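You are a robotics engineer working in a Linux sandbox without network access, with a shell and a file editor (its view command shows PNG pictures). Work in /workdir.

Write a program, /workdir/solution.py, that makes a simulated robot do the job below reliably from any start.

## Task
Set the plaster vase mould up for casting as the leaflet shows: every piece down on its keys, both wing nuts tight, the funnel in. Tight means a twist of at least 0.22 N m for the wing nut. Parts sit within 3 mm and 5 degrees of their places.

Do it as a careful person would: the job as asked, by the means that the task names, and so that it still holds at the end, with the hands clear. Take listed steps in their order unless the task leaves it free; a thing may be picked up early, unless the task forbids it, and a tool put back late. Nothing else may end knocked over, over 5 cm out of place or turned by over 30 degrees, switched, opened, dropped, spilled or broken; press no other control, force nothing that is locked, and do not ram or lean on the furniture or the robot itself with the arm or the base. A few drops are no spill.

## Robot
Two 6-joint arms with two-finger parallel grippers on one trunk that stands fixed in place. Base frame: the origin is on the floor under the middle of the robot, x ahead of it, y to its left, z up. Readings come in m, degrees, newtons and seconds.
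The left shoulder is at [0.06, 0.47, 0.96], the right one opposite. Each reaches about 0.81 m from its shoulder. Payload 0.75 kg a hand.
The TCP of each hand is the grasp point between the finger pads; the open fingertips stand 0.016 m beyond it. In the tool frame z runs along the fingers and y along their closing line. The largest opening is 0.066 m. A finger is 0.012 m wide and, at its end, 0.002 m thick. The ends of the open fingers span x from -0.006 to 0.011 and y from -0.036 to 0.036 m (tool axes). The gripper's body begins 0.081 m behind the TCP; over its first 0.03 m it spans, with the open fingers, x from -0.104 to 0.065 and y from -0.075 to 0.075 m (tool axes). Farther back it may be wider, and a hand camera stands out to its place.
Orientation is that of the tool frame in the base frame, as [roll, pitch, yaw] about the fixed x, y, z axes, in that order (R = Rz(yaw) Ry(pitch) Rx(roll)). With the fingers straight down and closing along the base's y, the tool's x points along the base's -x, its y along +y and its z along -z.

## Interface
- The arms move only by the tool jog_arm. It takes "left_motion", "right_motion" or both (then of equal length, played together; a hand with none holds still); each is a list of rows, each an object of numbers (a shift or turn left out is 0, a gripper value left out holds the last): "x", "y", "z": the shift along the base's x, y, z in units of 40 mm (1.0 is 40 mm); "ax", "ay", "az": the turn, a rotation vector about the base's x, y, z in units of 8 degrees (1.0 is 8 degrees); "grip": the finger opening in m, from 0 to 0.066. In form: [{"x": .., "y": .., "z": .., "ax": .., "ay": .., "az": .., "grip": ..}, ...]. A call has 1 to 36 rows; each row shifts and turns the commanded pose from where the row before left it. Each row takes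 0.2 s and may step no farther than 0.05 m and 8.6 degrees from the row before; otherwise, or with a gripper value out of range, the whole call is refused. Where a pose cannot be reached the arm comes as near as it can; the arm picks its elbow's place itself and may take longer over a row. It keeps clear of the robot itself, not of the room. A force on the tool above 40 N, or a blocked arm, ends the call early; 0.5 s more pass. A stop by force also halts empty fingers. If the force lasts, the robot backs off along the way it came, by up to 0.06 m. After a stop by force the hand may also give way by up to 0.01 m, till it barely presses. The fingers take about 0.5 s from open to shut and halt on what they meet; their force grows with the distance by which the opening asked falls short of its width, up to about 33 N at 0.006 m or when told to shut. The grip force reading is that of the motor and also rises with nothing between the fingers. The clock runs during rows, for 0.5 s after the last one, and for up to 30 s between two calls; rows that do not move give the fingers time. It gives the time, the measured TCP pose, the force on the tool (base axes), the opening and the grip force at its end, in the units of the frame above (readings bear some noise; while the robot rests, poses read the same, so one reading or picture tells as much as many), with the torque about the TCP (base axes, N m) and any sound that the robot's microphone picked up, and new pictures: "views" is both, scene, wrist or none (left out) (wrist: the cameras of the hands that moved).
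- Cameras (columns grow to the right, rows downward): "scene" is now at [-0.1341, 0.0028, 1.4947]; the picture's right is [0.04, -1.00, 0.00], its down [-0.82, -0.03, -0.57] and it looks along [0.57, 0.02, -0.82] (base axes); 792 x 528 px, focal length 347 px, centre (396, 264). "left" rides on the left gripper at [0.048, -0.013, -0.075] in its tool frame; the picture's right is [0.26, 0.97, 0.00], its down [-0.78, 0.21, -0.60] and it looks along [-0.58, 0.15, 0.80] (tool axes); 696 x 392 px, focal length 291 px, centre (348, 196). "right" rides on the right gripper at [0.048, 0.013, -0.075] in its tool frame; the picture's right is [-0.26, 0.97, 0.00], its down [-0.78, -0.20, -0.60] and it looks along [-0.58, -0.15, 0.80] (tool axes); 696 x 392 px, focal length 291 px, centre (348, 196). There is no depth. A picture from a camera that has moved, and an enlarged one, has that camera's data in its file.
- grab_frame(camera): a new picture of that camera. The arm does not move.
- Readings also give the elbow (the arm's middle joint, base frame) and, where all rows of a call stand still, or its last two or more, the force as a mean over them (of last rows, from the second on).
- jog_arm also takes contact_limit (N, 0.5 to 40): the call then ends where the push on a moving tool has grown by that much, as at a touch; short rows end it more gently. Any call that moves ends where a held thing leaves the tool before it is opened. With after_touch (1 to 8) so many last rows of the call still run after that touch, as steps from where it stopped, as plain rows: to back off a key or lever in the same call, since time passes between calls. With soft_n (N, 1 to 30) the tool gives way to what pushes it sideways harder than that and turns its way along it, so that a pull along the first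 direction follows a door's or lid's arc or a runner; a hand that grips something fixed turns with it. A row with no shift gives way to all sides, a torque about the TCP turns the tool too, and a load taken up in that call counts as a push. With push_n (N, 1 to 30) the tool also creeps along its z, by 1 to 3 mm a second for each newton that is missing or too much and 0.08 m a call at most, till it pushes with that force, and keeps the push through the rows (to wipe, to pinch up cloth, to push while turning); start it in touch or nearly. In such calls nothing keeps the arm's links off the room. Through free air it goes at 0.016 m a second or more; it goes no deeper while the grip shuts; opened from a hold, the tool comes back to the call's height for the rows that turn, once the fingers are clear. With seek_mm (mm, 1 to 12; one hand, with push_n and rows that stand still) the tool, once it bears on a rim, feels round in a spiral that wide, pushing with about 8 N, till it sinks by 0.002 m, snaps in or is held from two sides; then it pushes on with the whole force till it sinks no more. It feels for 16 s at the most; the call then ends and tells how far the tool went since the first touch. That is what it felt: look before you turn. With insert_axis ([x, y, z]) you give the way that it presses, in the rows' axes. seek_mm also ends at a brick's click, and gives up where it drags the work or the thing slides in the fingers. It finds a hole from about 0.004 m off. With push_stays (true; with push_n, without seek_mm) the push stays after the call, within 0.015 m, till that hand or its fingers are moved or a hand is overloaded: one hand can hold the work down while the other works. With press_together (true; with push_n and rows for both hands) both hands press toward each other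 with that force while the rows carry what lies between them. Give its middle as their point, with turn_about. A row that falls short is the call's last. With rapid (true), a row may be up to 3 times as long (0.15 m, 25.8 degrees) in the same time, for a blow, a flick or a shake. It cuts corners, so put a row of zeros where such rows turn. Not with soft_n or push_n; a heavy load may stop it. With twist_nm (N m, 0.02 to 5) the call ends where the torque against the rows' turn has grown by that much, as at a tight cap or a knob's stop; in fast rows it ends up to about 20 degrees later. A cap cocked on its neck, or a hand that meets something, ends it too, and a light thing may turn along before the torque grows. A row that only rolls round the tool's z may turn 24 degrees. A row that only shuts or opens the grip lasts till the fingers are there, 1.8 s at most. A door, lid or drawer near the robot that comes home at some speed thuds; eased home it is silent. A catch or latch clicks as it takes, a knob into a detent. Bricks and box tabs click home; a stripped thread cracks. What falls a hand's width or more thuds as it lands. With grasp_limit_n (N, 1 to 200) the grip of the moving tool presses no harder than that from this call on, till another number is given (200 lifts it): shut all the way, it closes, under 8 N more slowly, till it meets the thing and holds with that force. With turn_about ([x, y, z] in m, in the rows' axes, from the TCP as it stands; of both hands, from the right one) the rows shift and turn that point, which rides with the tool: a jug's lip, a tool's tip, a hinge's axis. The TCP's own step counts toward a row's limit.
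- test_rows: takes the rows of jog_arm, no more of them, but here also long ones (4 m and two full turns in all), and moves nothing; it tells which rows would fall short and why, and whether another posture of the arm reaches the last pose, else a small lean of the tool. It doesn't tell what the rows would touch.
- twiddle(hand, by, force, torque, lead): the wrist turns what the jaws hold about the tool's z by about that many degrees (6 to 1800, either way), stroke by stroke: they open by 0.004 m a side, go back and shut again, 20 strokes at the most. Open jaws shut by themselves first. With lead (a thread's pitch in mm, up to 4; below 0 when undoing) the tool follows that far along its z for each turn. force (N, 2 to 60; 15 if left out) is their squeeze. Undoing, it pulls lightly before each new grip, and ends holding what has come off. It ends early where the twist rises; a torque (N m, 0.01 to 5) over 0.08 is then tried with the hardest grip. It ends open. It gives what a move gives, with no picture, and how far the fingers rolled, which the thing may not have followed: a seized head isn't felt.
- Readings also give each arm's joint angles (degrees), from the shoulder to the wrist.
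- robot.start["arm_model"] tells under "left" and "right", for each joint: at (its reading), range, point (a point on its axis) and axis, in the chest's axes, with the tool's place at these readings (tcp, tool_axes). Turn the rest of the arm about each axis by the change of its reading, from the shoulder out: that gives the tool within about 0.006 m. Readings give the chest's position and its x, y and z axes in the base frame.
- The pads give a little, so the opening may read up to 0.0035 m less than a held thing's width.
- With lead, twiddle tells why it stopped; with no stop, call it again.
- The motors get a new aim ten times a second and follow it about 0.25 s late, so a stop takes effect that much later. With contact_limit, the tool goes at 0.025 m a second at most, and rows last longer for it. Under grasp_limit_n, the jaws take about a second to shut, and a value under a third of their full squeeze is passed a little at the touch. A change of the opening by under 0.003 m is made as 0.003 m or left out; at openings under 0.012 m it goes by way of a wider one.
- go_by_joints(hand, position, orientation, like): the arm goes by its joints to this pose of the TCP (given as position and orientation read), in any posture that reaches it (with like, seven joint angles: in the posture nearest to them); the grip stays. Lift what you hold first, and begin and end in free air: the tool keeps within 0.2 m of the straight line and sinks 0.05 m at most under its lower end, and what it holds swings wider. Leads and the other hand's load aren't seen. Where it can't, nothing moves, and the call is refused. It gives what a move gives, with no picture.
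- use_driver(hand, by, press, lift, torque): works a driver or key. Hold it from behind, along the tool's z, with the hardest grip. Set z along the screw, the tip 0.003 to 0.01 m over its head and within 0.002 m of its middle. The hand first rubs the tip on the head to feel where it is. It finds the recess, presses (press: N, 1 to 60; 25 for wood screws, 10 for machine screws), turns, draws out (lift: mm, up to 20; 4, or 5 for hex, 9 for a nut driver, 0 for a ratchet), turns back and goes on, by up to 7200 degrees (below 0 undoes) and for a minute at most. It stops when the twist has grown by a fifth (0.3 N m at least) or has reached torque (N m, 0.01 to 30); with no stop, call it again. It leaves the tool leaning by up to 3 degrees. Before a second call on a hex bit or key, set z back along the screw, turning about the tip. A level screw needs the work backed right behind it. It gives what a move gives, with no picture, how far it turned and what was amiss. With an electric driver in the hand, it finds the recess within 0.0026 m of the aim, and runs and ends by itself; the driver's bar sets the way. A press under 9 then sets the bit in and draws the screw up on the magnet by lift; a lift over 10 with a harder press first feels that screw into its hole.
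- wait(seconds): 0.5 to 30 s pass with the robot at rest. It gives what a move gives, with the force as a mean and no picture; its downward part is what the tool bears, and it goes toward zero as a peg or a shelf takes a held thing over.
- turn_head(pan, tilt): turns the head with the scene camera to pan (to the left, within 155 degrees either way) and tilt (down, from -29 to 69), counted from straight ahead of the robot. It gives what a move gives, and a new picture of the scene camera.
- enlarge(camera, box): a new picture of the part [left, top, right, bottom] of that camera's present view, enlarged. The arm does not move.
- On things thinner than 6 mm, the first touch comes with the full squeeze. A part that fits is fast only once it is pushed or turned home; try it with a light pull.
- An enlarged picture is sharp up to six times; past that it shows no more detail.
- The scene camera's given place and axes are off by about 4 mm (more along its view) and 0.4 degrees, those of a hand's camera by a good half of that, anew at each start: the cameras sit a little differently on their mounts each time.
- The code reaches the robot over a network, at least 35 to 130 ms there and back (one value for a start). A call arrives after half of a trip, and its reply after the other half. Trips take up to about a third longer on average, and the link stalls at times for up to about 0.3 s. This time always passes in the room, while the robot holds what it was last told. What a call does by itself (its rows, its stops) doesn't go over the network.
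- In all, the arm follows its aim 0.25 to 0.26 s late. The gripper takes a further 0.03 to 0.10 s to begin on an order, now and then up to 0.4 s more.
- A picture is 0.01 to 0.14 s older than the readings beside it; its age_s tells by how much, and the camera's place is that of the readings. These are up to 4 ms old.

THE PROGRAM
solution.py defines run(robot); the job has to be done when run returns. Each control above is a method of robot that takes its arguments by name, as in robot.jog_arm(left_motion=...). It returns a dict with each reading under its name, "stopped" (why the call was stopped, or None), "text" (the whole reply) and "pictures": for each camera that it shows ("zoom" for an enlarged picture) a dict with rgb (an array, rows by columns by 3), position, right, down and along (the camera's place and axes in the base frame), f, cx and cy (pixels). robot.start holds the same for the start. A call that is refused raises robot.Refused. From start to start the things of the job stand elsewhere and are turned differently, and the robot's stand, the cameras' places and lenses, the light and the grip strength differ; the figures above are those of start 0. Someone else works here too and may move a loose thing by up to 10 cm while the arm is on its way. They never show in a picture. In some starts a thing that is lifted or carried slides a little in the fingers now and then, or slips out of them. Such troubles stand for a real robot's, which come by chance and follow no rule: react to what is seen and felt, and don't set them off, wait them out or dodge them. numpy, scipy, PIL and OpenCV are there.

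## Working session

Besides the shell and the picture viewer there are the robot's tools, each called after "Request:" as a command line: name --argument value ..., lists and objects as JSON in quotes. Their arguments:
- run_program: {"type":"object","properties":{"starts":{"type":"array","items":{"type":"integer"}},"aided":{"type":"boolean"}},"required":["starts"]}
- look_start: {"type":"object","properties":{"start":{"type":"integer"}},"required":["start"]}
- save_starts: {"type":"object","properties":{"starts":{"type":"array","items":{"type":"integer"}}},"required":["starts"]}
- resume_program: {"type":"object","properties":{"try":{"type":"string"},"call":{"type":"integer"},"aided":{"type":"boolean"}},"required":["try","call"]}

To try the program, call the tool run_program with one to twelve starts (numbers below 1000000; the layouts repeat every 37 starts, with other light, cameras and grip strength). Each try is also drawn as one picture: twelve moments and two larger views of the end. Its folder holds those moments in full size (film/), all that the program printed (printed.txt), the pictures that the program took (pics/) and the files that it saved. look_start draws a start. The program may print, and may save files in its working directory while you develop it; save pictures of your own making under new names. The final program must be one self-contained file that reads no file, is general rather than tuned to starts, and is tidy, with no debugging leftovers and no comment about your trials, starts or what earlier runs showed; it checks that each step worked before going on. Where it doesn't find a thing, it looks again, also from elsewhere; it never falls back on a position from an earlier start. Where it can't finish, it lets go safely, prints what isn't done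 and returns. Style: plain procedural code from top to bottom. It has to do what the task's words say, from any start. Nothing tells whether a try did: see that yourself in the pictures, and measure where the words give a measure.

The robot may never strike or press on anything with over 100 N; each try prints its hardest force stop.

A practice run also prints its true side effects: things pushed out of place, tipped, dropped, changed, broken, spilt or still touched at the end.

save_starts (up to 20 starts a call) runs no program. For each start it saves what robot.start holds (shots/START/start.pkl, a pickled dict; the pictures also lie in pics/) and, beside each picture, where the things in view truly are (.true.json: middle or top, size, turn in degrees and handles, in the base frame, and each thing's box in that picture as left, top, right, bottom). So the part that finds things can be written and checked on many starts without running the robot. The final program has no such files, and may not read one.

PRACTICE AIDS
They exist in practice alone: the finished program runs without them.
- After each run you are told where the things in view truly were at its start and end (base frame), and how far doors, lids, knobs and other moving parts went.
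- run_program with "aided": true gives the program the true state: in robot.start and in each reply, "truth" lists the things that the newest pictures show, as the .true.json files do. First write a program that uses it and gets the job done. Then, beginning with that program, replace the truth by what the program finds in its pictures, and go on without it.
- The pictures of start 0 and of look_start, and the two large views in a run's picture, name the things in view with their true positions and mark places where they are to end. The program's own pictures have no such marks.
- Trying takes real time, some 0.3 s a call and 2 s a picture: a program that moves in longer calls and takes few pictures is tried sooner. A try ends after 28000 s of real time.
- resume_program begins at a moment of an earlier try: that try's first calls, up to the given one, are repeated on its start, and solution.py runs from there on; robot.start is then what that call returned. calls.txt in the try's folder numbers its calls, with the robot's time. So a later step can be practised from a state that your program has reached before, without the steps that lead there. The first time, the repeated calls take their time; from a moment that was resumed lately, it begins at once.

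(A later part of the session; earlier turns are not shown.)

```bash
cd /workdir/dev; cat p0_head.py p1_shapes.py; cat build.py; cat v.sh
```

```text
"""Sets the plaster vase mould up for casting: foot, halves, top, bar, wing nuts, funnel."""
import functools
import itertools
from types import SimpleNamespace

import cv2
import numpy as np
from scipy.spatial import ConvexHull
from scipy.spatial.transform import Rotation

MM = 0.001
X, Y, Z = np.eye(3)
np.set_printoptions(precision=4, suppress=True, linewidth=170)  # DBG
DBG = []  # DBG
SHOWN = [0]  # DBG
def show(view, poses, names, forms, tag, second=None):  # DBG
    ims = []  # DBG
    for v in (view, second) if second else (view,):  # DBG
        im = v["rgb"].clip(0, 255).astype("uint8")[..., ::-1].copy()  # DBG
        for n in names:  # DBG
            for p in visible_edges(v, poses, n, forms)[1]: cv2.circle(im, tuple((p * 16).astype(int).tolist()), 10, (0, 0, 255), -1, cv2.LINE_AA, 4)  # DBG
        ims.append(cv2.copyMakeBorder(im, 0, 528 - im.shape[0], 0, 0, cv2.BORDER_CONSTANT) if second else im)  # DBG
    SHOWN[0] += 1; cv2.imwrite(f"o{SHOWN[0]:03d}_{tag}.jpg", np.hstack(ims)); dbg(f"      [o{SHOWN[0]:03d}]")  # DBG
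def dbg(*a): DBG.append(' '.join(str(x) for x in a)); open('dbg.txt', 'a').write(DBG[-1] + '\n')  # DBG


# ---------------------------------------------------------------- poses

def pose(at=(0, 0, 0), turn=(0, 0, 0)):
    """A 4 x 4 pose from a position and a rotation vector in degrees."""
    T = np.eye(4)
    T[:3, :3] = cv2.Rodrigues(np.radians(np.array(turn, float)))[0]
    T[:3, 3] = at
    return T


def flat(x, y, z, yaw=0.0):
    return pose((x, y, z), (0, 0, yaw))


def inv(T):
    back = np.eye(4)
    back[:3, :3] = T[:3, :3].T
    back[:3, 3] = -T[:3, :3].T @ T[:3, 3]
    return back


def carry(T, points):
    return np.asarray(points) @ T[:3, :3].T + T[:3, 3]


def size(v):
    return float(np.linalg.norm(v))


def yaw_of(T):
    return float(np.degrees(np.arctan2(T[1, 0], T[0, 0])))


def tilt_of(T):
    return float(np.degrees(np.arccos(np.clip(T[2, 2], -1, 1))))


def wrap(angle, period=360.0):
    return (angle + period / 2) % period - period / 2


def gap(goal, now):
    """Shift (m) and turn (degrees), in the outer axes, that take one pose to another."""
    turn = Rotation.from_matrix(goal[:3, :3] @ now[:3, :3].T).as_rotvec(degrees=True)
    return goal[:3, 3] - now[:3, 3], turn


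def nudged(T, shift=(0, 0, 0), turn=(0, 0, 0)):
    """The pose shifted, and turned about its own origin, in the outer axes."""
    new = pose(T[:3, 3] + shift, turn)
    new[:3, :3] = new[:3, :3] @ T[:3, :3]
    return new


def raised(T, height):
    return nudged(T, (0, 0, height))


# ---------------------------------------------------------------- shapes (drawn in mm)
# An edge sample is a row: point, tangent, the normals of its two faces, 1 if it is a hollow edge.

def line(a, b, face1, face2, step=2.0):
    a, b = np.array(a, float), np.array(b, float)
    count = max(2, round(size(b - a) / step))
    points = a + np.outer((np.arange(count) + 0.5) / count, b - a)
    rest = np.r_[(b - a) / size(b - a), face1, face2, 0]
    return np.c_[points * MM, np.tile(rest, (count, 1))]


def arc(x, y, z, radius, face=1, wall=1, slope=0.0, hollow=0, span=360, step=2.0):
    """A level circle between a flat face (up or down) and a wall (outward or inward)."""
    count = max(8, round(np.radians(span) * radius / step))
    a = np.radians(span) * ((np.arange(count) + 0.5) / count - 0.5)
    c, s, o = np.cos(a), np.sin(a), np.zeros(count)
    return np.c_[(x + radius * c) * MM, (y + radius * s) * MM, o + z * MM, -s, c, o,
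                 o, o, o + face, wall * c, wall * s, o + slope, o + hollow]


def block(length, width, height, notch=(0, 0)):
    """Edges of a block; notch gives the radii of a cavity in its -x face, below and above."""
    a, b, edges = length / 2, width / 2, []
    for z, face, radius in ((0, -Z, notch[0]), (height, Z, notch[1])):
        edges.append(line((a, -b, z), (a, b, z), face, X))
        for s in (-1, 1):
            edges.append(line((-a, s * b, z), (a, s * b, z), face, s * Y))
            edges.append(line((-a, s * radius, z), (-a, s * b, z), face, -X))
    for sx, sy in itertools.product((-1, 1), repeat=2):
        edges.append(line((sx * a, sy * b, 0), (sx * a, sy * b, height), sx * X, sy * Y))
    return edges


def box(xs, ys, zs):
    return np.array(list(itertools.product(xs, ys, zs)), float)


def drum(x, y, z0, r0, z1, r1):
    a = np.radians(np.arange(0, 360, 45))
    return np.vstack([np.c_[x + r * np.cos(a), y + r * np.sin(a), 0 * a + z]
                      for z, r in ((z0, r0), (z1, r1))])


def solid(corners):
    """The planes of the convex body round these corners."""
    planes = ConvexHull(np.array(corners, float) * MM).equations
    return planes[np.unique(planes.round(6), axis=0, return_index=True)[1]]


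def shape(dims, edges, solids, cones=(), keys=(), period=180, tint=(0, 0, 0)):
    """cones are x, y, z0, r0, z1, r1; keys stand on the top face; period is the symmetry."""
    edges, cones, top = list(edges), list(cones), dims[2]
    for x, y in keys:
        edges += [arc(x, y, top + KEY_HEIGHT, KEY_TIP, slope=0.37),
                  arc(x, y, top, KEY_ROOT, slope=0.37, hollow=1)]
        cones.append((x, y, top, KEY_ROOT, top + KEY_HEIGHT, KEY_TIP))
    edges = np.vstack(edges)
    face = box(*(np.linspace(-0.4, 0.4, int(d / 12) + 2) * d for d in dims[:2]), [top]) * MM
    walls = [drum(x, y, z, r, z, r)[:8:2] * MM for x, y, z0, r0, z1, r1 in cones
             for z, r in np.linspace((z0, r0), (z1, r1), int((z1 - z0) / 6) + 2)]
    return {"dims": np.array(dims) * MM, "edges": edges, "period": period, "tint": np.array(tint),
            "cones": np.array(cones, float).reshape(-1, 6) * MM, "solids": [solid(s) for s in solids],
            "corners": np.vstack(solids) * MM, "face": face, "skin": np.vstack([edges[::3, :3], face] + walls)}


def slab(dims, extra=(), notch=(0, 0), solids=(), **more):
    body = box((-dims[0] / 2, dims[0] / 2), (-dims[1] / 2, dims[1] / 2), (0, dims[2]))
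    return shape(dims, block(*dims, notch) + list(extra), [body] + list(solids), **more)


def half(notch, keys, tint):
    return slab((56, 56, 36), [arc(-28, 0, 36, notch[1], wall=-1, span=180)], notch,
                keys=keys, period=360, tint=tint)


def wing_nut():
    edges = [arc(0, 0, HUB_TOP, 8.55, step=0.8), arc(0, 0, HUB_TOP, 4.4, wall=-1, step=0.5),
             arc(0, 0, 0, 9, face=-1, step=1.2)]
    solids = [drum(0, 0, 0, 8.8, HUB_TOP - 0.3, 8.8)]
    for s in (-1, 1):
        rim = [np.array([s * r, 0, z])
               for r, z in ((9, 2.3), (14, 3), (20, 14), (19, 19.9), (14, 19.9), (8.8, 11.4))]
        faces = [s * np.cross(b - a, Y) / size(b - a) * -1 for a, b in zip(rim, rim[1:])]
        for k, face in enumerate(faces):
            edges += [line(rim[k] + 1.9 * side, rim[k + 1] + 1.9 * side, face, side, 1.0)
                      for side in (Y, -Y)]
            if k:
                edges.append(line(rim[k] - 1.6 * Y, rim[k] + 1.6 * Y, faces[k - 1], face, 1.0))
        solids.append([p + 1.9 * side for p in rim for side in (Y, -Y)])
    return shape((40, 18, 20), edges, solids, [(0, 0, 0.5, 9, HUB_TOP - 0.5, 9)])


def funnel():
    edges = [arc(0, 0, 52, 25, step=1.5), arc(0, 0, 52, 23, wall=-1, slope=0.6, step=1.5),
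             arc(0, 0, 0, 7.2, face=-1, slope=-0.6, step=1.0), arc(0, 0, SPOUT, 13.3, face=-1, slope=-0.6)]
    return shape((50, 50, 52), edges,
                 [np.vstack([drum(0, 0, SPOUT, 13.3, 42, 25), drum(0, 0, 43, 25, 51.7, 25)]),
                  drum(0, 0, 3, 8.5, SPOUT, 8.5)],
                 [(0, 0, 3, 8.55, SPOUT, 8.55), (0, 0, SPOUT, 13.3, 42, 25), (0, 0, 42, 25, 52, 25)],
                 period=1, tint=(-1, 2, -1))


@functools.lru_cache
def gripper(opening):
    """The fingers' edges, and the bodies of fingers, rail, wrist and cameras, in the tool frame."""
    edges, solids = [], []
    for s in (-1, 1):
        mirror, out = np.array([1, s, 1]), np.array([0, opening / MM / 2, 0])
        a, b, c, d, e = ((np.array(p) + out) * mirror for p in FINGER_EDGES)
        edges += [line(a, (b[0], a[1], a[2]), -s * Y, Z, 0.5), line(a, c, -s * Y, -X), line(d, e, s * Y, X)]
        solids.append((np.vstack([box((-2, 10), (-0.5, 4), [16.5]), box((-27, 25), (5, 30), [-45]),
                                  box((-30, 30), (7, 32), [-68])]) + out) * mirror)
    solids += [box((-26, 26), (-77, 77), (-108, -78)), box((-40, 35), (-30, 30), (-230, -95)),
               box((44, 65), (-23, 23), (-97, -73)),
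               np.vstack([box([-104], (-23, 23), [-94]), box([-60], (-23, 23), [-112]),
                          box((-115, -40), (-23, 23), [-135]), box([-115], (-23, 23), [-115])])]
    return shape((0, 0, 0), edges, solids)


KEY_ROOT, KEY_TIP, KEY_HEIGHT = 5.45, 3.55, 5.6
ROD_X, ROD_TOP, HUB_TOP, SPOUT = 76, 148, 10.9, 24
FINGER_EDGES = [(-0.6, -0.6, 15), (7.5, -0.6, 15), (-13.9, 3.1, -22), (8.7, 2.8, 15), (16.4, 17.9, -22)]
SHAPES = {
    "base": shape((200, 110, 14),
                  block(199.8, 109.3, 13.7) + [arc(x, 0, ROD_TOP, 3.05, slope=1, step=0.7) for x in (-ROD_X, ROD_X)],
                  [box((-99.9, 99.9), (-54.6, 54.6), (0, 13.7))]
                  + [drum(x, 0, 14, 3.7, ROD_TOP - 1, 3.7) for x in (-ROD_X, ROD_X)],
                  cones=[(x, 0, low, r, high, r) for x in (-ROD_X, ROD_X)
                         for low, high, r in ((16, 116, 3.7), (120, ROD_TOP - 2, 3.95))],
                  keys=[(-40, 0), (40, 0)]),
    "foot": slab((112, 56, 18), keys=itertools.product((-45, 45), (-17, 17))),
    "blue": half((12, 19.8), [(3, -18), (3, 18)], (-1, 0, 1)),
    "pink": half((20, 9.4), [(17, -9.5), (17, 9.5)], (2, -1, -1)),
    "top": slab((112, 56, 16), [arc(0, 0, 16, 9.5, wall=-1, step=1)], tint=(1, 1, -2)),
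    "bar": slab((184, 36, 12), [arc(x, 0, 12, r, wall=-1, step=1)
                                for x, r in ((-ROD_X, 4.9), (0, 9.5), (ROD_X, 4.9))]),
    "nut": wing_nut(),
    "funnel": funnel(),
    "board": slab((800, 320, 10), [arc(200, 0, 26, 15, step=1), arc(200, 0, 26, 8, wall=-1, step=1)],
                  solids=[drum(200, 0, 10, 15, 25.7, 15)], cones=[(200, 0, 10, 15, 26, 15)], period=360),
}

PARTS = ["foot", "blue1", "blue2", "pink1", "pink2", "top", "bar", "nut1", "nut2", "funnel"]
FORMS = {name: SHAPES[name.rstrip("12")] for name in PARTS + ["base", "board"]}
TABLE, BOARD = 0.75, 0.76
"""build.py [resume=RUN/state_N] [stop=part] [extra files]: concatenates the parts into solution.py"""
import glob,sys
opts=dict(a.split('=') for a in sys.argv[1:] if '=' in a)
parts=sorted(glob.glob('/workdir/dev/p[0-9]_*.py'))
src=''.join(open(f).read() for f in parts+['/workdir/dev/'+a for a in sys.argv[1:] if '=' not in a])
if 'resume' in opts: src=src.replace('RESUME = None',f"RESUME = '/workdir/runs/{opts['resume']}.pkl'")
if 'stop' in opts: src=src.replace('STOP = "nut1"',f"STOP = '{opts['stop']}'")
open('/workdir/solution.py','w').write(src); compile(src,'solution.py','exec'); print(len(src.splitlines()),'lines')
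#!/bin/bash
# v.sh rundir [from-line]: compact debug view
grep -v '  search' /workdir/runs/$1/dbg.txt | cut -c1-${W:-150} | awk '/^ *\[o/{printf " %s",$1;next}{printf "\n%s",$0}' | sed -E 's/ +/ /g; s/\[ /[/g; s/ \]/]/g' | tail -n +${2:-1}; echo
```

```bash
cd /workdir/dev; cat p2_fit.py p3_arm.py
```

```text
# ---------------------------------------------------------------- fitting shapes to pictures
# A view rides on a rig (a hand or the head); poses maps the names of rigs and things to poses.

def camera_pose(picture):
    T = np.eye(4)
    axes = np.array([picture[k] for k in ("right", "down", "along")], float).T
    u, _, vt = np.linalg.svd(axes)
    T[:3, :3], T[:3, 3] = u @ vt, picture["position"]
    return T


def make_view(picture, rig, mount):
    return {"rig": rig, "mount": mount, "f": picture["f"], "blurs": {},
            "centre": np.array([picture["cx"], picture["cy"]]) - 0.5,
            "rgb": np.asarray(picture["rgb"], np.float32)[..., :3]}


def blurred(view, step):
    if step not in view["blurs"]:
        view["blurs"][step] = cv2.GaussianBlur(view["rgb"], (0, 0), 0.8 * step)
    return view["blurs"][step]


def project(view, camera, points):
    """Pixels and depths of points."""
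    q = (points - camera[:3, 3]) @ camera[:3, :3]
    depth = np.maximum(q[..., 2], 1e-3)
    return view["centre"] + view["f"] * q[..., :2] / depth[..., None], depth


def sample(image, pixels):
    pixels = pixels.astype(np.float32)
    return cv2.remap(image, pixels[..., 0], pixels[..., 1], cv2.INTER_LINEAR,
                     borderMode=cv2.BORDER_REPLICATE)


def within(view, pixels, margin=3):
    height, width = view["rgb"].shape[:2]
    return np.all((pixels >= margin) & (pixels <= (width - 1 - margin, height - 1 - margin)), axis=-1)


def hidden(points, eye, solids):
    """Which points lie behind one of the solids, given as (planes, pose); the eye's own housing aside."""
    behind = np.zeros(len(points), bool)
    for planes, T in solids:
        planes = planes @ inv(T) + (0, 0, 0, 0.2 * MM)
        at_eye = planes @ np.r_[eye, 1]
        if at_eye.max() > 0.005:
            at_points = points @ planes[:, :3].T + planes[:, 3]
            rate = at_eye - at_points
            cross = -at_points / np.where(np.abs(rate) < 1e-12, 1e-12, rate)
            enter = np.where(rate < 0, cross, 0).max(axis=1)
            leave = np.where(rate >= 0, cross, 1).min(axis=1)
            behind |= np.maximum(enter, 0) < np.minimum(leave, 1)
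    return behind


def outline(form, eye):
    """Points and tangents of the edges that face an eye, all in the thing's own frame."""
    edges = form["edges"]
    sight = eye - edges[:, :3]
    sight /= np.linalg.norm(sight, axis=1)[:, None]
    one, two = (np.sum(sight * edges[:, k:k + 3], axis=1) for k in (6, 9))
    low, high = np.minimum(one, two), np.maximum(one, two)
    shown = np.where(edges[:, 12] > 0, low > 0.05, high > 0.05)
    rows = [edges[shown, :6]]
    for x, y, z0, r0, z1, r1 in form["cones"]:
        spread = (r0 + (r1 - r0) / (z1 - z0) * (eye[2] - z0)) / np.hypot(eye[0] - x, eye[1] - y)
        if abs(spread) < 0.95:
            for side in (-1, 1):
                a = np.arctan2(eye[1] - y, eye[0] - x) + side * np.arccos(spread)
                ends = [np.array([x + r * np.cos(a), y + r * np.sin(a), z]) / MM
                        for z, r in ((z0, r0), (z1, r1))]
                rows.append(line(*ends, Z, Z)[:, :6])
    rows = np.vstack(rows)
    return rows[:, :3], rows[:, 3:]


def visible_edges(view, poses, name, forms):
    """The thing's edge samples that a view shows: own points, pixels, picture normals, depths."""
    camera, T = poses[view["rig"]] @ view["mount"], poses[name]
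    own, tangents = outline(forms[name], carry(inv(T), camera[:3, 3]))
    points = carry(T, own)
    pixels, depth = project(view, camera, points)
    along = project(view, camera, points + 1e-4 * tangents @ T[:3, :3].T)[0] - pixels
    length = np.linalg.norm(along, axis=1)
    keep = within(view, pixels) & (depth > 0.015) & (length * depth / view["f"] > 2e-5)
    keep[keep] = ~hidden(points[keep], camera[:3, 3], solids_of(poses, forms))
    normals = along[keep, ::-1] * (-1, 1) / length[keep, None]
    return own[keep], pixels[keep], normals, depth[keep]


def solids_of(poses, forms):
    return [(planes, poses[name]) for name, form in forms.items() if name in poses
            for planes in form["solids"]]


def edges_across(view, pixels, normals, spread):
    """Offsets and strengths of the picture's edges along each sample's normal."""
    step = int(np.clip(np.median(spread) / 2.5, 1, 4))
    count = int(np.clip(3 * spread.max() / step + 2, 4, 30))
    offsets = step * np.arange(-count, count + 1.0)
    grid = pixels[:, None] + offsets[:, None] * normals[:, None]
    along = normals[:, None, ::-1] * (1, -1)
    colours = sum(sample(blurred(view, step), grid + k * step * along) for k in (-1.5, 0, 1.5)) / 3
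    change = (colours[:, 2:] - colours[:, :-2]) / 2
    grey = change.mean(axis=2, keepdims=True)
    slope = np.linalg.norm(grey + 2 * (change - grey), axis=2)
    before, peak, after = slope[:, :-2], slope[:, 1:-1], slope[:, 2:]
    fine = 0.5 * (before - after) / np.minimum(before - 2 * peak + after, -1e-6)
    strength = np.where((peak >= before) & (peak > after), peak ** 2 / (peak ** 2 + 64), 0)
    return offsets[2:-2] + step * np.clip(fine, -0.5, 0.5), strength


def fit(links, poses, forms, free, spreads=(2.0, 1.2, 0.7, 0.4, 0.25)):
    """Moves the free poses till the edges of each (view, thing) link lie on the picture's.

    free maps a name to (expected pose, its slack in mm and degrees about the outer axes).
    Gives for each link the share of its samples that lie on an edge, and their number.
    """
    column = {name: 6 * k for k, name in enumerate(free)}
    support = [(0.0, 0)] * len(links)
    for spread_mm in spreads:
        traces = []
        for k, (view, name) in enumerate(links):
            own, pixels, normals, depth = visible_edges(view, poses, name, forms)
            support[k] = (0.0, 0)
            if len(own) >= 4:
                spread = np.maximum(spread_mm * MM * view["f"] / depth, 0.8)
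                traces.append((k, own, pixels, normals, spread,
                               *edges_across(view, pixels, normals, spread)))
        for _ in range(3):
            H, g = np.zeros((6 * len(free),) * 2), np.zeros(6 * len(free))
            for name, (expected, slack) in free.items():
                shift, turn = gap(expected, poses[name])
                weight = 1 / np.r_[np.array(slack[:3]) * MM, np.radians(slack[3:])] ** 2
                span = np.arange(6) + column[name]
                H[span, span] += weight
                g[span] += weight * np.r_[shift, np.radians(turn)]
            for k, own, pixels, normals, spread, offsets, strength in traces:
                view, name = links[k]
                camera, points = poses[view["rig"]] @ view["mount"], carry(poses[name], own)
                now, depth = project(view, camera, points)
                miss = offsets - np.sum((now - pixels) * normals, axis=1)[:, None]
                pull = strength * np.exp(-0.5 * (miss / spread[:, None]) ** 2)
                total = pull.sum(axis=1)
                support[k] = (float(np.mean(pull.max(axis=1) > 0.15)), len(own))
                error = np.sum(pull * miss, axis=1) / (total + 1e-9)
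                weight = total / (total + 0.2) / (1.0 + spread ** 2)
                inward = np.c_[normals * view["f"], -np.sum(normals * (now - view["centre"]), axis=1)]
                rate = inward / depth[:, None] @ camera[:3, :3].T
                J = np.zeros((len(own), len(g)))
                for key, sign in ((name, 1), (view["rig"], -1)):
                    if key in free:
                        lever = np.cross(points - poses[key][:3, 3], rate)
                        J[:, column[key]:column[key] + 6] += sign * np.c_[rate, lever]
                H += J.T @ (J * weight[:, None])
                g += J.T @ (weight * error)
            step = np.linalg.solve(H, g)
            for name, c in column.items():
                poses[name] = nudged(poses[name], step[c:c + 3], np.degrees(step[c + 3:c + 6]))
    return support


def edge_maps(rgb, bins=8):
    """For each of some directions, how clearly an edge runs across it at each pixel."""
    smooth = cv2.GaussianBlur(rgb, (0, 0), 0.7)
    smooth = 2 * smooth - smooth.mean(axis=2, keepdims=True)
    gx, gy = (cv2.Sobel(smooth, cv2.CV_32F, *d) / 8 for d in ((1, 0), (0, 1)))
    xx, xy, yy = (np.einsum("ijk,ijk->ij", a, b) for a, b in ((gx, gx), (gx, gy), (gy, gy)))
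    maps = []
    for a in np.arange(bins) * np.pi / bins:
        across = (xx - yy) * np.float32(np.cos(2 * a)) + xy * np.float32(2 * np.sin(2 * a))
        maps.append(across / (xx + yy + 100))
    return np.array(maps)


def votes(maps, pixels, normals, low, high):
    """Mean edge match of the samples for each whole shift from low up to high (column, row)."""
    bins, height, width = maps.shape
    total = np.zeros((high[1] - low[1], high[0] - low[0]), np.float32)
    which = np.round(np.arctan2(normals[:, 1], normals[:, 0]) * bins / np.pi).astype(int) % bins
    for (u, v), k in zip(np.round(pixels).astype(int) + low, which):
        u0, v0 = max(u, 0), max(v, 0)
        u1, v1 = min(u + total.shape[1], width), min(v + total.shape[0], height)
        if u1 > u0 and v1 > v0:
            total[v0 - v:v1 - v, u0 - u:u1 - u] += maps[k, v0:v1, u0:u1]
    return total / max(len(pixels), 1)


def peaks(score, count, apart):
    """The (value, column, row) of the highest separate peaks."""
    score, found = score.copy(), []
    for _ in range(count):
        _, value, _, (u, v) = cv2.minMaxLoc(score)
        found.append((value, u, v))
        cv2.circle(score, (u, v), apart, -1.0, -1)
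    return found


def likely_shifts(view, poses, names, forms, reach_mm, count=3):
    """Shifts across the view (m, outer axes) that bring the things' edges onto the picture's."""
    camera = poses[view["rig"]] @ view["mount"]
    seen = [visible_edges(view, poses, name, forms) for name in names]
    pixels, normals, depth = (np.concatenate([s[k] for s in seen]) for k in (1, 2, 3))
    if len(pixels) < 12:
        return []
    per_mm = view["f"] * MM / np.median(depth)
    cell_mm = np.clip(np.ptp(pixels, axis=0).max() / per_mm / 60, 0.6, 1.3)
    scale = min(1.0, 1 / (per_mm * cell_mm))
    maps = edge_maps(cv2.resize(view["rgb"], None, fx=scale, fy=scale, interpolation=cv2.INTER_AREA))
    maps = np.array([cv2.GaussianBlur(m, (0, 0), 1.0) for m in maps])
    reach = int(reach_mm * per_mm * scale) + 2
    score = votes(maps, (pixels + 0.5) * scale - 0.5, normals, (-reach, -reach), (reach + 1, reach + 1))
    return [camera[:3, :2] @ (np.array([u, v]) - reach) * MM / (scale * per_mm)
            for _, u, v in peaks(score, count, 4)]



# ---------------------------------------------------------------- the arms' kinematics

JOINTS = [0, 1, 3, 4, 5, 6]
PLAY = np.array([0.16, 0.8, 0.35, 0.12, 0.3, 0.2])  # degrees of aim that friction swallows
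WIDE = 0.066


def read_pose(reply, hand):
    T = pose(reply[hand + "_position"])
    T[:3, :3] = Rotation.from_euler("xyz", reply[hand + "_orientation"], degrees=True).as_matrix()
    return T


def new_arm(start, hand):
    """An arm's geometry, from the robot's own model, and what is known of its state."""
    model, chest = start["arm_model"][hand], np.array(start["chest position"])
    points, read = np.array(model["point"])[JOINTS] + chest, read_pose(start, hand)
    tool = pose(model["tcp"] + chest)
    tool[:3, :3] = Rotation.from_matrix(np.array(model["tool_axes"]).T).as_matrix()
    at = np.array(model["at"])[JOINTS]
    return SimpleNamespace(
        name=hand, side=1 if hand == "left" else -1, points=points, tool=tool, at=at,
        axes=np.array(model["axis"])[JOINTS], limits=np.array(model["range"])[JOINTS],
        shoulder=points[1], hand_length=size(tool[:3, 3] - points[4]),
        reach=size(points[2] - points[1]) + size(points[4] - points[2]),
        told_mount=inv(read) @ camera_pose(start["pictures"][hand]), mount=None,
        read=read, aim=read, angles=at, turned=at, way=np.zeros(6), bias=np.zeros(6),
        error=(np.zeros(3), np.zeros(3)), width=start[hand + "_width"], held=None, hold=None, parked=False)


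def forward(arm, angles):
    """The tool's pose at these joint angles, and its shift (m) and turn for a degree of each."""
    T, axes, points = np.eye(4), [], []
    for point, axis, change in zip(arm.points, arm.axes, angles - arm.at):
        axes.append(T[:3, :3] @ axis)
        points.append(carry(T, point))
        joint = pose(point, axis * change)
        joint[:3, 3] -= joint[:3, :3] @ point
        T = T @ joint
    T = T @ arm.tool
    return T, np.c_[np.radians(np.cross(axes, T[:3, 3] - np.array(points))), axes].T


def solve_joints(arm, goal, angles):
    for _ in range(15):
        T, J = forward(arm, angles)
        step = np.linalg.lstsq(J, np.concatenate(gap(goal, T)), rcond=1e-7)[0]
        angles = angles + step * min(1.0, 25 / (np.abs(step).max() + 1e-9))
        if np.abs(step).max() < 1e-2:
            break
    return angles


def wrist_of(arm, T):
    """From the shoulder to the wrist, for this pose of the tool."""
    return T[:3, 3] - arm.hand_length * T[:3, 2] - arm.shoulder


def spare_reach(arm, T):
    return arm.reach - size(wrist_of(arm, T))


def posture(arm, T):
    """The elbow-up joint angles for a pose of the tool."""
    wrist = wrist_of(arm, T)
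    azimuth = np.degrees(np.arctan2(wrist[1], wrist[0]))
    roll = arm.side * wrap(yaw_of(T) - 180 - azimuth)
    angles = solve_joints(arm, T, np.array([-arm.side * azimuth, 25, 85, 0, 65, roll]))
    angles[5] = wrap(angles[5])
    return angles


def upright(at, yaw, lean=0.0):
    """A pose of the tool with its fingers down; a lean takes the wrist toward the camera's side."""
    return pose(at, (0, 0, yaw)) @ pose(turn=(0, 180 - lean, 0))


def true_pose(arm):
    return nudged(arm.read, *arm.error)


def as_read(arm, T):
    return nudged(T, -arm.error[0], -arm.error[1])


# ---------------------------------------------------------------- moving

def note(job, reply):
    """Takes in a reply's readings."""
    job.reply = reply
    for arm in job.arms:
        arm.read, arm.width = read_pose(reply, arm.name), reply[arm.name + "_width"]
        arm.angles = solve_joints(arm, arm.read, np.array(reply[arm.name + "_joint angles"])[JOINTS])
    return reply


def jog(job, plans, grip=None, **options):
    """Plays the aims of (arm, aims) pairs together; tells whether all of it ran."""
    for first in range(0, len(plans[0][1]), 36):
        motions = {}
        for arm, aims in plans:
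            rows = motions[arm.name + "_motion"] = []
            for aim in aims[first:first + 36]:
                shift, turn = gap(aim, arm.aim)
                rows.append(dict(zip(("x", "y", "z", "ax", "ay", "az"), np.r_[shift / 0.04, turn / 8].tolist())))
                arm.aim, arm.parked = aim, False
            if grip is not None:
                rows[0]["grip"] = float(grip)
        reply = note(job, job.robot.jog_arm(views="none", **motions, **options))
        if reply["stopped"] or "out of reach" in reply["text"]:
            dbg("STOPPED", reply["stopped"], [l for l in reply["text"].split("\n") if "reach" in l])  # DBG
            for arm, _ in plans:
                arm.aim, arm.bias = arm.read, np.zeros(6)
            return False
    return True


def set_grip(job, arms, opening, **options):
    jog(job, [(arm, [arm.aim] * 3) for arm in arms], opening, **options)


def led_aims(arm, path):
    """Aims for a path of joint angles that lead each joint by its play, in the way it turns."""
    aims = []
    for angles in path:
        moves = np.abs(angles - arm.turned) > 0.1
        arm.way = np.where(moves, np.sign(angles - arm.turned), arm.way)
        arm.turned = np.where(moves, angles, arm.turned)
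        aims.append(forward(arm, angles + arm.bias + arm.way * PLAY)[0])
    return aims


def follow(job, paths, free=True, **options):
    """Moves (arm, joint path) pairs together. In free air the miss at the end is learned."""
    for arm, _ in paths:
        arm.turned = arm.angles
    before = [arm.angles for arm, _ in paths]  # DBG
    ran = jog(job, [(arm, led_aims(arm, path + path[-1:])) for arm, path in paths], **options)
    for (arm, path), b in zip(paths, before): open("moves.txt", "a").write(f"{job.reply['time_s']} {arm.name[0]} {int(free)} n{len(path)} want {(path[-1] - b).round(2)} miss {(path[-1] - arm.angles).round(2)} way {arm.way.astype(int)} bias {arm.bias.round(2)} mm {(gap(arm.read, forward(arm, path[-1])[0])[0] / MM).round(1)} F {job.reply[arm.name + '_ft_force']}\n")  # DBG
    if ran and free:
        for arm, path in paths:
            miss = path[-1] - arm.angles
            arm.bias = arm.bias + np.clip(miss, -2, 2) - np.clip(miss, -0.4, 0.4) / 2
    return ran


def eased(count):
    """Shares of a way, from rest to rest, that take no step longer than one in count."""
    steps = np.minimum(np.minimum(np.arange(1, count + 3), np.arange(count + 2, 0, -1)), 3)
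    return np.cumsum(steps) / steps.sum()


def straight(arm, angles, goal, step=0.012):
    """The joint path from these angles along a straight line to a pose, as the arm reads it."""
    start, path = forward(arm, angles)[0], []
    shift, turn = gap(goal, start)
    for share in eased(int(max(size(shift) / step, size(turn) / 3)) + 1):
        angles = solve_joints(arm, in_reach(arm, nudged(start, share * shift, share * turn), 0.003), angles)
        path.append(angles)
    return path


def swept(arm, angles, goal):
    """The joint path on which all joints turn evenly from these angles to those."""
    shares = np.linspace(0, 1, 6)[:, None]
    stations = [forward(arm, between)[0] for between in angles + shares * (goal - angles)]
    gaps = [gap(b, a) for a, b in zip(stations, stations[1:])]
    count = int(5 * max(max(size(shift) / 0.03, size(turn) / 6.5) for shift, turn in gaps)) + 1
    return list(angles + eased(count)[:, None] * (goal - angles))


def in_reach(arm, T, spare=0.008):
    """The pose, leant toward the shoulder as far as it takes to reach it."""
    for _ in range(60):
        short = spare - spare_reach(arm, T)
        if short < 1e-4:
            break
        axis = np.cross(T[:3, 2], wrist_of(arm, T))
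        T = nudged(T, turn=axis / size(axis) * min(2.0, short / 0.0035))
    return T


def shift_by(job, arm, shift, step=0.012, **options):
    return follow(job, [(arm, straight(arm, arm.angles, nudged(arm.read, shift), step))], **options)


def miss_of(arm, goal, points):
    """How far the worst of these points of the tool is off sideways, and in its height among the others."""
    off = carry(goal, points) - carry(true_pose(arm), points)
    return max(np.linalg.norm(off[:, :2], axis=1).max(), np.ptp(off[:, 2]) / 2)


def settle(job, arm, goal, points, slack):
    """Brings the tool to a true pose with a run-up from above, so that friction holds each joint
    back as it will on the way down from there. Repeats that till the points are within the slack."""
    for attempt in range(8):
        dbg("   settle", round(miss_of(arm, goal, points) / MM, 1), *((g * k).round(1) for g, k in zip(gap(goal, true_pose(arm)), (1000, 1))))  # DBG
        if miss_of(arm, goal, points) < slack * max(1, attempt / 4):
            break
        end = solve_joints(arm, in_reach(arm, as_read(arm, goal), 0.002), arm.angles)
        down = solve_joints(arm, raised(forward(arm, end)[0], -0.008), end) - end
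        start = end - np.where(down > -0.05, 1, -1) * np.maximum(np.abs(down), 1.5 * PLAY)
        lead_in = straight(arm, arm.angles, forward(arm, start)[0])
        if not follow(job, [(arm, lead_in + lead_in[-1:] + list(np.linspace(start, end, 6)[1:]))]):
            return False
    return miss_of(arm, goal, points) < 3 * slack
```

```bash
cd /workdir/dev; cat p4_find.py p5_plan.py
```

```text
# ---------------------------------------------------------------- finding things

LEVEL = (6, 6, 0.2, 0.1, 0.1, 6)  # the slack of a thing that stands on a level top


def overhead(view, poses, centre, extent, cell):
    """A patch of the table as the same camera would show it if it looked straight down."""
    camera = poses[view["rig"]] @ view["mount"]
    down = pose(camera[:3, 3])
    down[:3, :3] = np.array([-Y, -X, -Z]).T
    columns, rows = np.meshgrid(np.arange(int(extent[1] / cell)), np.arange(int(extent[0] / cell)))
    corner = np.array(centre) + np.array(extent) / 2
    points = np.dstack([corner[0] - cell * rows, corner[1] - cell * columns, 0 * rows + BOARD])
    coarse = cell * view["f"] / size(np.r_[centre, BOARD] - camera[:3, 3])
    rgb = sample(cv2.GaussianBlur(view["rgb"], (0, 0), 0.4 * coarse), project(view, camera, points)[0])
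    return {"rig": view["rig"], "mount": inv(poses[view["rig"]]) @ down, "maps": edge_maps(rgb), "rgb": rgb,
            "f": (camera[2, 3] - BOARD) / cell, "centre": (corner - camera[:2, 3])[::-1] / cell,
            "middle": np.array(centre), "cell": cell}


def likely_poses(patch, poses, name, count):
    """The best (score, pose) guesses for a thing that stands anywhere in an overhead patch."""
    form, (rows, columns) = FORMS[name], patch["rgb"].shape[:2]
    floor = TABLE if name == "board" else BOARD
    level = form["dims"][2]
    maps = np.array([cv2.GaussianBlur(m, (0, 0), 1.0) for m in patch["maps"]])
    step = np.degrees(3 * patch["cell"] / (form["dims"][0] / 2))
    yaws = np.linspace(0, form["period"], int(form["period"] / step) + 2)[:-1]
    low, high, scores = (-(columns // 2), -(rows // 2)), (columns // 2, rows // 2), []
    for yaw in yaws:
        trial = {patch["rig"]: poses[patch["rig"]], name: flat(*patch["middle"], floor, yaw)}
        own, pixels, normals, _ = visible_edges(patch, trial, name, FORMS)
        near = np.flatnonzero(np.abs(own[:, 2] - level) < 0.021)
        near = near[np.linspace(0, len(near) - 1, min(len(near), 90)).astype(int)]
        scores.append(votes(maps, pixels[near], normals[near], low, high))
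    height = (poses[patch["rig"]] @ patch["mount"])[2, 3] - floor - level
    return [(value, flat(*(patch["middle"] - (np.array([v, u]) + low[::-1]) * height / patch["f"]), floor,
                         yaws[np.argmax([score[v, u] for score in scores])]))
            for value, u, v in peaks(np.max(scores, axis=0), count, 5)]


def footprint(name, T, margin=0.0):
    length, width = FORMS[name]["dims"][:2] + 2 * margin
    return tuple(T[:2, 3] / MM), (length / MM, width / MM), yaw_of(T)


def overlap(one, two):
    return cv2.rotatedRectangleIntersection(one, two)[0] != cv2.INTERSECT_NONE


def over_board(board, point, margin=0.0):
    return bool(np.all(np.abs(carry(inv(board), point)[:2]) < FORMS["board"]["dims"][:2] / 2 - margin))


def tint_fits(view, poses, name):
    form, camera = FORMS[name], poses[view["rig"]] @ view["mount"]
    colour = sample(view["rgb"], project(view, camera, carry(poses[name], form["face"]))[0][None])[0].mean(axis=0)
    return colour @ form["tint"] >= 0.5 * size(colour - colour.mean()) * size(form["tint"])


def enough(name):
    """The share of a thing's edges that a picture has to bear out."""
    return 0.58 if name == "funnel" else 0.72


def check_guess(view, poses, name, guess):
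    """Fits a thing from a guess; gives the share of its edges that the view bears out, and its pose.
    The share is None where the view shows too little of the place."""
    trial, eye = poses | {name: guess}, (poses[view["rig"]] @ view["mount"])[:3, 3]
    (share, count), = fit([(view, name)], trial, FORMS, {name: (guess, LEVEL)}, (2.5, 1.5, 0.9, 0.6))
    middle = carry(trial[name], FORMS[name]["dims"] * Z / 2)
    if name != "board" and abs(guess[2, 3] - BOARD) < 0.004 and not over_board(poses["board"], middle, -0.002):
        lower = nudged(trial[name], (middle - eye) * (TABLE - guess[2, 3]) / (middle - eye)[2])
        return check_guess(view, poses, name, lower)
    if count < 0.3 * len(outline(FORMS[name], carry(inv(guess), eye))[0]):
        return None, guess
    return share * (1 if tint_fits(view, trial, name) else 0.7), trial[name]


def leaflet_frame(board):
    """The middle of the board's far edge, with x pointing away; the leaflet stands behind it."""
    return flat(*board[:2, 3], TABLE, wrap(yaw_of(board) + 90, 180)) @ pose((FORMS["board"]["dims"][1] / 2, 0, 0))


def search(patches, poses, name):
    """Looks for a thing in (view, patch) pairs, where nothing else is known to be; gives its pose or None."""
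    count = 16 if name.startswith("nut") else 6
    guesses = [(value, T, view) for view, patch in patches for value, T in likely_poses(patch, poses, name, count)]
    taken = [footprint(other, poses[other], -0.007) for other in poses if other in FORMS and other != "board"]
    checks = []
    for _, T, view in sorted(guesses, key=lambda guess: -guess[0]):
        behind = carry(inv(leaflet_frame(poses["board"])), T[:3, 3]) if "board" in poses else np.zeros(3)
        if (behind[0] < 0.06 or abs(behind[1]) > 0.3) and len(checks) < count and \
                not any(overlap(footprint(name, T, -0.005), place) for place in taken):
            checks.append(check_guess(view, poses, name, T))
    share, T = max(checks, key=lambda check: check[0] or 0.0, default=(None, None))
    dbg("  search", name, share and round(share, 2), T is not None and (T[:3, 3].round(3), round(yaw_of(T))))  # DBG
    return T if (share or 0.0) > enough(name) else None


# ---------------------------------------------------------------- planning
# A hold is the tool's pose in the frame of the thing it grips; a way is (cost, arm, hold).

SEATS = {"foot": (0, 14), "blue": (28, 32), "pink": (28, 68), "top": (0, 104), "bar": (0, 120),
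         "nut": (ROD_X, 132), "funnel": (0, 108)}
GRIPS = {  # the pinch's height, its offsets along the thing, and the hand's yaws
    "foot": [(11, range(-40, 41, 10), (0, 180))], "top": [(10, range(-40, 41, 10), (0, 180))],
    "blue": [(25, (-10, 0, 10), (0, 180))], "pink": [(25, (-10, 0, 10), (0, 180))],
    "bar": [(8.5, range(-40, 41, 20), (0, 180))], "funnel": [(47, [0], range(0, 360, 30))],
    "nut": [(7.5, [0], (0, 180)), (14, [0], (90, 270))]}
PINCH = pose((0.0035, 0, 0.013))
NUT_HOLDS = [upright((0, 0, 0.018), yaw) @ pose((-0.001, 0, 0)) for yaw in (0, 180)]


def kind_of(name):
    return name.rstrip("12")


def near(one, two, distance):
    return size(one[:3, 3] - two[:3, 3]) < distance


def seat_of(poses, name):
    """Where a part belongs. Of two like parts the left one takes the left seat, if both are free."""
    x, z = SEATS[kind_of(name)]
    seats = [poses["base"] @ flat(0, 0, 0, yaw) @ pose((x * MM, 0, z * MM)) for yaw in (0, 180)]
    twins = [poses[other] for other in poses if other != name and kind_of(other) == kind_of(name)]
    for seat, other in (seats, seats[::-1]):
        if near(poses[name], seat, 0.03) or any(near(twin, other, 0.03) for twin in twins):
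            return seat
    leftmost = all(poses[name][1, 3] >= twin[1, 3] for twin in twins)
    return (max if leftmost else min)(seats, key=lambda seat: seat[1, 3])


def foresee(poses, base, name):
    """The poses as they will be when this part's turn comes."""
    poses = poses | {"base": base}
    return poses | {other: seat_of(poses, other) for other in PARTS[:PARTS.index(name)] if other in poses}


def obstacles(poses, floor, skip=None):
    """What a hand has to keep off: points of the things above a floor, the floor, and the leaflet."""
    points = np.vstack([carry(T, FORMS[name]["skin"]) for name, T in poses.items() if name in FORMS and name != skip])
    return SimpleNamespace(points=points[points[:, 2] > floor + 0.003], floor=floor,
                           leaflet=inv(leaflet_frame(poses["board"])))


def loaded(opening, name, hold):
    """The bodies of the gripper and of the thing that it holds, in the tool frame."""
    hand, thing = gripper(opening), FORMS[name]
    return {"solids": hand["solids"] + [planes @ hold for planes in thing["solids"]],
            "corners": np.vstack([hand["corners"], carry(inv(hold), thing["corners"])])}


def clearance(arm, T, body, room):
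    """How far a hand and its forearm keep from the things, the leaflet and the robot's deck,
    and how far from the floor."""
    own, forearm, corners = carry(inv(T), room.points), wrist_of(arm, T), carry(T, body["corners"])
    gaps = [(planes[:, :3] @ own.T + planes[:, 3:]).max(axis=0).min(initial=1) for planes in body["solids"]]
    along = np.clip((room.points - arm.shoulder) @ forearm / (forearm @ forearm), 0, 1)
    gaps.append(np.linalg.norm(room.points - arm.shoulder - np.outer(along, forearm), axis=1).min(initial=1) - 0.04)
    x, y, z = carry(room.leaflet, corners).T
    gaps.append(np.maximum(0.02 + 0.56 * np.maximum(z, 0.08) - x, np.abs(y) - 0.3).min())
    gaps.append(np.maximum(corners[:, 0] - 0.19, corners[:, 2] - 0.84).min())
    return min(gaps), corners[:, 2].min() - room.floor


def width_at(name, hold):
    return float(np.ptp(carry(inv(hold), FORMS[name]["corners"])[:, 1]))


def opening_for(name, hold):
    return min(WIDE, round(width_at(name, hold) + 0.024, 3))


def strain(arm, T, opening, room, margin):
    """The cost of a pose of the tool; infinite if it can't be taken with that margin."""
    spare = min(spare_reach(arm, T), spare_reach(arm, raised(T, 0.03)))
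    if spare < 2 * margin - 0.004:
        return np.inf
    free, height = clearance(arm, T, gripper(opening), room)
    if free < margin or height < margin - 0.0045:
        return np.inf
    angles = posture(arm, T)
    if np.any(np.abs(angles - arm.limits.mean(axis=1)) > np.ptp(arm.limits, axis=1) / 2 - 2000 * margin) \
            or angles[4] < 3000 * margin:
        return np.inf
    return max(0, 0.02 - spare) / 0.005 + max(0, 0.014 - free) / 0.003 + (angles[5] / 150) ** 4


def workable(poses, name, T, ways, margin=0.005):
    """Those of the ways that can be taken with the thing at T, with their strain added, best first."""
    floor = carry(T, FORMS[name]["corners"])[:, 2].min()
    room = obstacles(poses | {name: T}, floor, name if name != "base" else None)
    rated = [(cost + strain(arm, T @ hold, opening_for(name, hold), room, margin), arm, hold)
             for cost, arm, hold in ways]
    return sorted((way for way in rated if way[0] < np.inf), key=lambda way: way[0])


def all_ways(arms, name):
    return [((lean / 20) ** 2 + (x / 25) ** 2 + (height == 14), arm, upright((x * MM, 0, height * MM), yaw, lean) @ inv(PINCH))
            for height, offsets, yaws in GRIPS[kind_of(name)]
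            for x, yaw, lean, arm in itertools.product(offsets, yaws, range(-30, 41, 10), arms)]


def seating_plans(arms, poses, name):
    """All (way, seat) by which the part could be set on its seat, whatever its present place."""
    turning = kind_of(name) == "nut"
    ways = [(0, arm, hold) for arm in arms for hold in NUT_HOLDS] if turning else all_ways(arms, name)
    step = 30 if turning else max(FORMS[name]["period"], 60)
    seats = [seat_of(poses, name) @ flat(0, 0, 0, yaw) for yaw in range(0, 360, step)]
    return [(way, seat) for seat in seats for way in workable(poses, name, seat, ways)]


def best_plan(poses, name, T, plans):
    """The cheapest of the (way, goal) plans by which the part can be picked up at T, or None."""
    best = {}
    for way, goal in sorted(plans, key=lambda plan: -plan[0][0]):
        best[way[1].name, id(way[2])] = way, goal
    ways = workable(poses, name, T, [way for way, _ in best.values()])
    return (ways[0], best[ways[0][1].name, id(ways[0][2])][1]) if ways else None


def on_board(poses, name, T):
    """How far the thing's corners keep inside the board's edges."""
    corners = carry(inv(poses["board"]) @ T, FORMS[name]["corners"])
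    return (FORMS["board"]["dims"][:2] / 2 - np.abs(corners[:, :2])).min()


def ring_place(poses):
    return tuple(carry(poses["board"], (0.2, 0, 0))[:2] / MM), (30, 30), 0


def lane(poses, target):
    """The footprints that the base sweeps on its way to the target."""
    shift, turn = gap(target, poses["base"])
    return [footprint("base", nudged(poses["base"], share * shift, share * turn), 0.012)
            for share in np.linspace(0, 1, 5)]


def in_lane(name, T, places):
    return any(overlap(footprint(name, T), place) for place in places)


def ferry_plan(arms, poses, name, ways, target, places):
    """A (way, goal) that takes a part to a free spot, off the given places, from which it can be seated
    with the base at its target; or else to one from which the other hand can take it on."""
    future = foresee(poses, target, name)
    plans = seating_plans(arms, future, name)
    wanted = [arm for arm in arms if any(way[1] is arm for way, _ in plans)]
    direct = [way for way in ways if any(way[1] is arm for arm in wanted)]
    taken = [footprint(other, T) for other, T in poses.items() if other in FORMS and other not in (name, "board")]
    taken.append(ring_place(poses))
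    spots = []
    for x, y, yaw in itertools.product(np.arange(-0.36, 0.37, 0.02), np.arange(-0.14, 0.15, 0.02), range(0, 360, 45)):
        T = poses["board"] @ flat(x, y, BOARD - TABLE, yaw)
        if on_board(poses, name, T) < 0.005 or near(T, poses[name], 0.02):
            continue
        crowded = sum(any(overlap(footprint(name, T, margin), place) for place in taken) for margin in (0.012, 0.03))
        blocking = in_lane(name, T, places)
        if crowded < 2 and not (direct and blocking):
            away = min((size(T[:2, 3] - arm.shoulder[:2]) for arm in wanted), default=0)
            spots.append((max(away, 0.54) + 0.2 * size(T[:3, 3] - poses[name][:3, 3]) + 0.04 * (crowded + blocking), T))
    found = []
    for rank, T in sorted(spots, key=lambda spot: spot[0])[:600]:
        onward = workable(poses, name, T, (direct or ways)[:24])
        plan = best_plan(future, name, T, plans) if onward and direct else None
        if onward and (plan or not direct):
            found.append((rank + 0.01 * (onward[0][0] + (plan[0][0] if plan else 0)), onward[0], T))
        if len(found) == 12:
            break
    return min(found, key=lambda plan: plan[0])[1:] if found else None


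def clearing_plan(arms, poses, name, target):
    """A (part, way, goal) that ferries this part, or else a neighbour that is in the hand's way."""
    loose = [part for part in PARTS if part in poses and poses[part][2, 3] < BOARD + 0.008]
    for part in sorted(loose, key=lambda part: size(poses[part][:3, 3] - poses[name][:3, 3]))[:3]:
        places = lane(poses, target) + [footprint(name, poses[name], 0.08)] * (part != name)
        ways = workable(poses, part, poses[part], all_ways(arms, part))
        plan = ways and ferry_plan(arms, poses, part, ways, target, places)
        if plan:
            return part, *plan
    return None


def base_margin(arms, poses, T):
    """The reach to spare, with the fingers straight down, over the rods and seats of a base at T."""
    halves = [poses[name][1, 3] for name in PARTS[1:5] if name in poses] or [0.0]
    setter = arms[0] if np.mean(halves) >= 0 else arms[1]
    rods = [max(spare_reach(arm, upright(point, 0)) for arm in arms) - 0.014
            for point in carry(T, box((-ROD_X, ROD_X), [0], [165]) * MM)]
    seats = [spare_reach(setter, upright(point, 0)) - 0.008 for point in carry(T, box((-28, 28), [0], [130]) * MM)]
    return min(rods + seats)


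def base_target(arms, poses):
    """The place on the board where the arms can work on the base and least has to be cleared for it."""
    now, options = poses["base"], []
    for x, y, turn in itertools.product(np.arange(0.28, 0.5, 0.01), np.arange(-0.1, 0.12, 0.01), range(-80, 81, 20)):
        T = flat(x, y, BOARD, yaw_of(now) + turn)
        inside = on_board(poses, "base", T)
        if inside > -0.03:
            cost = 400 * max(0, 0.012 - base_margin(arms, poses, T)) + 200 * max(0, 0.003 - inside)
            options.append((cost + 5 * size(T[:3, 3] - now[:3, 3]) + abs(turn) / 40, T))
    rated = []
    for cost, T in sorted(options, key=lambda option: option[0])[:200]:
        places = lane(poses, T)
        cost += sum(in_lane(name, poses[name], places) for name in PARTS if name in poses)
        rated.append((cost + 100 * any(overlap(ring_place(poses), place) for place in places), T))
    return min(rated, key=lambda option: option[0])[1]


def rod_plan(arms, poses, target):
    """A way for each arm to grip a rod, and a goal toward the target that both can draw the base to."""
    shift, turn = gap(target, poses["base"])
    for share in (1, 0.5, 0.25):
        goal, pairs = nudged(poses["base"], share * shift, share * turn), []
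        for end in (1, -1):
            pair = []
            for arm in arms:
                holds = [upright((end * arm.side * ROD_X * MM, 0, 0.07), yaw, lean) @ pose((-0.003, 0, -0.004))
                         for yaw in range(0, 360, 15) for lean in (35, 45)]
                ways = [(5 * hold[2, 2] + 5, arm, hold) for hold in holds if end * arm.side * hold[0, 2] < 0.2]
                pair += workable(poses, "base", goal, workable(poses, "base", poses["base"], ways))[:1]
            if len(pair) == 2:
                pairs.append(pair)
        if pairs:
            return min(pairs, key=lambda pair: pair[0][0] + pair[1][0]), goal
    return None


def first_to_clear(arms, poses, target):
    """The first part that lies in the base's way, or that could not be seated from where it is."""
    parts, places = [name for name in PARTS if name in poses], lane(poses, target)
    for name in parts:
        if not near(target, poses["base"], 0.001) and in_lane(name, poses[name], places):
            return name
    for name in parts:
        future = foresee(poses, target, name)
        if not best_plan(future, name, poses[name], seating_plans(arms, future, name)):
            return name
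    return None
```

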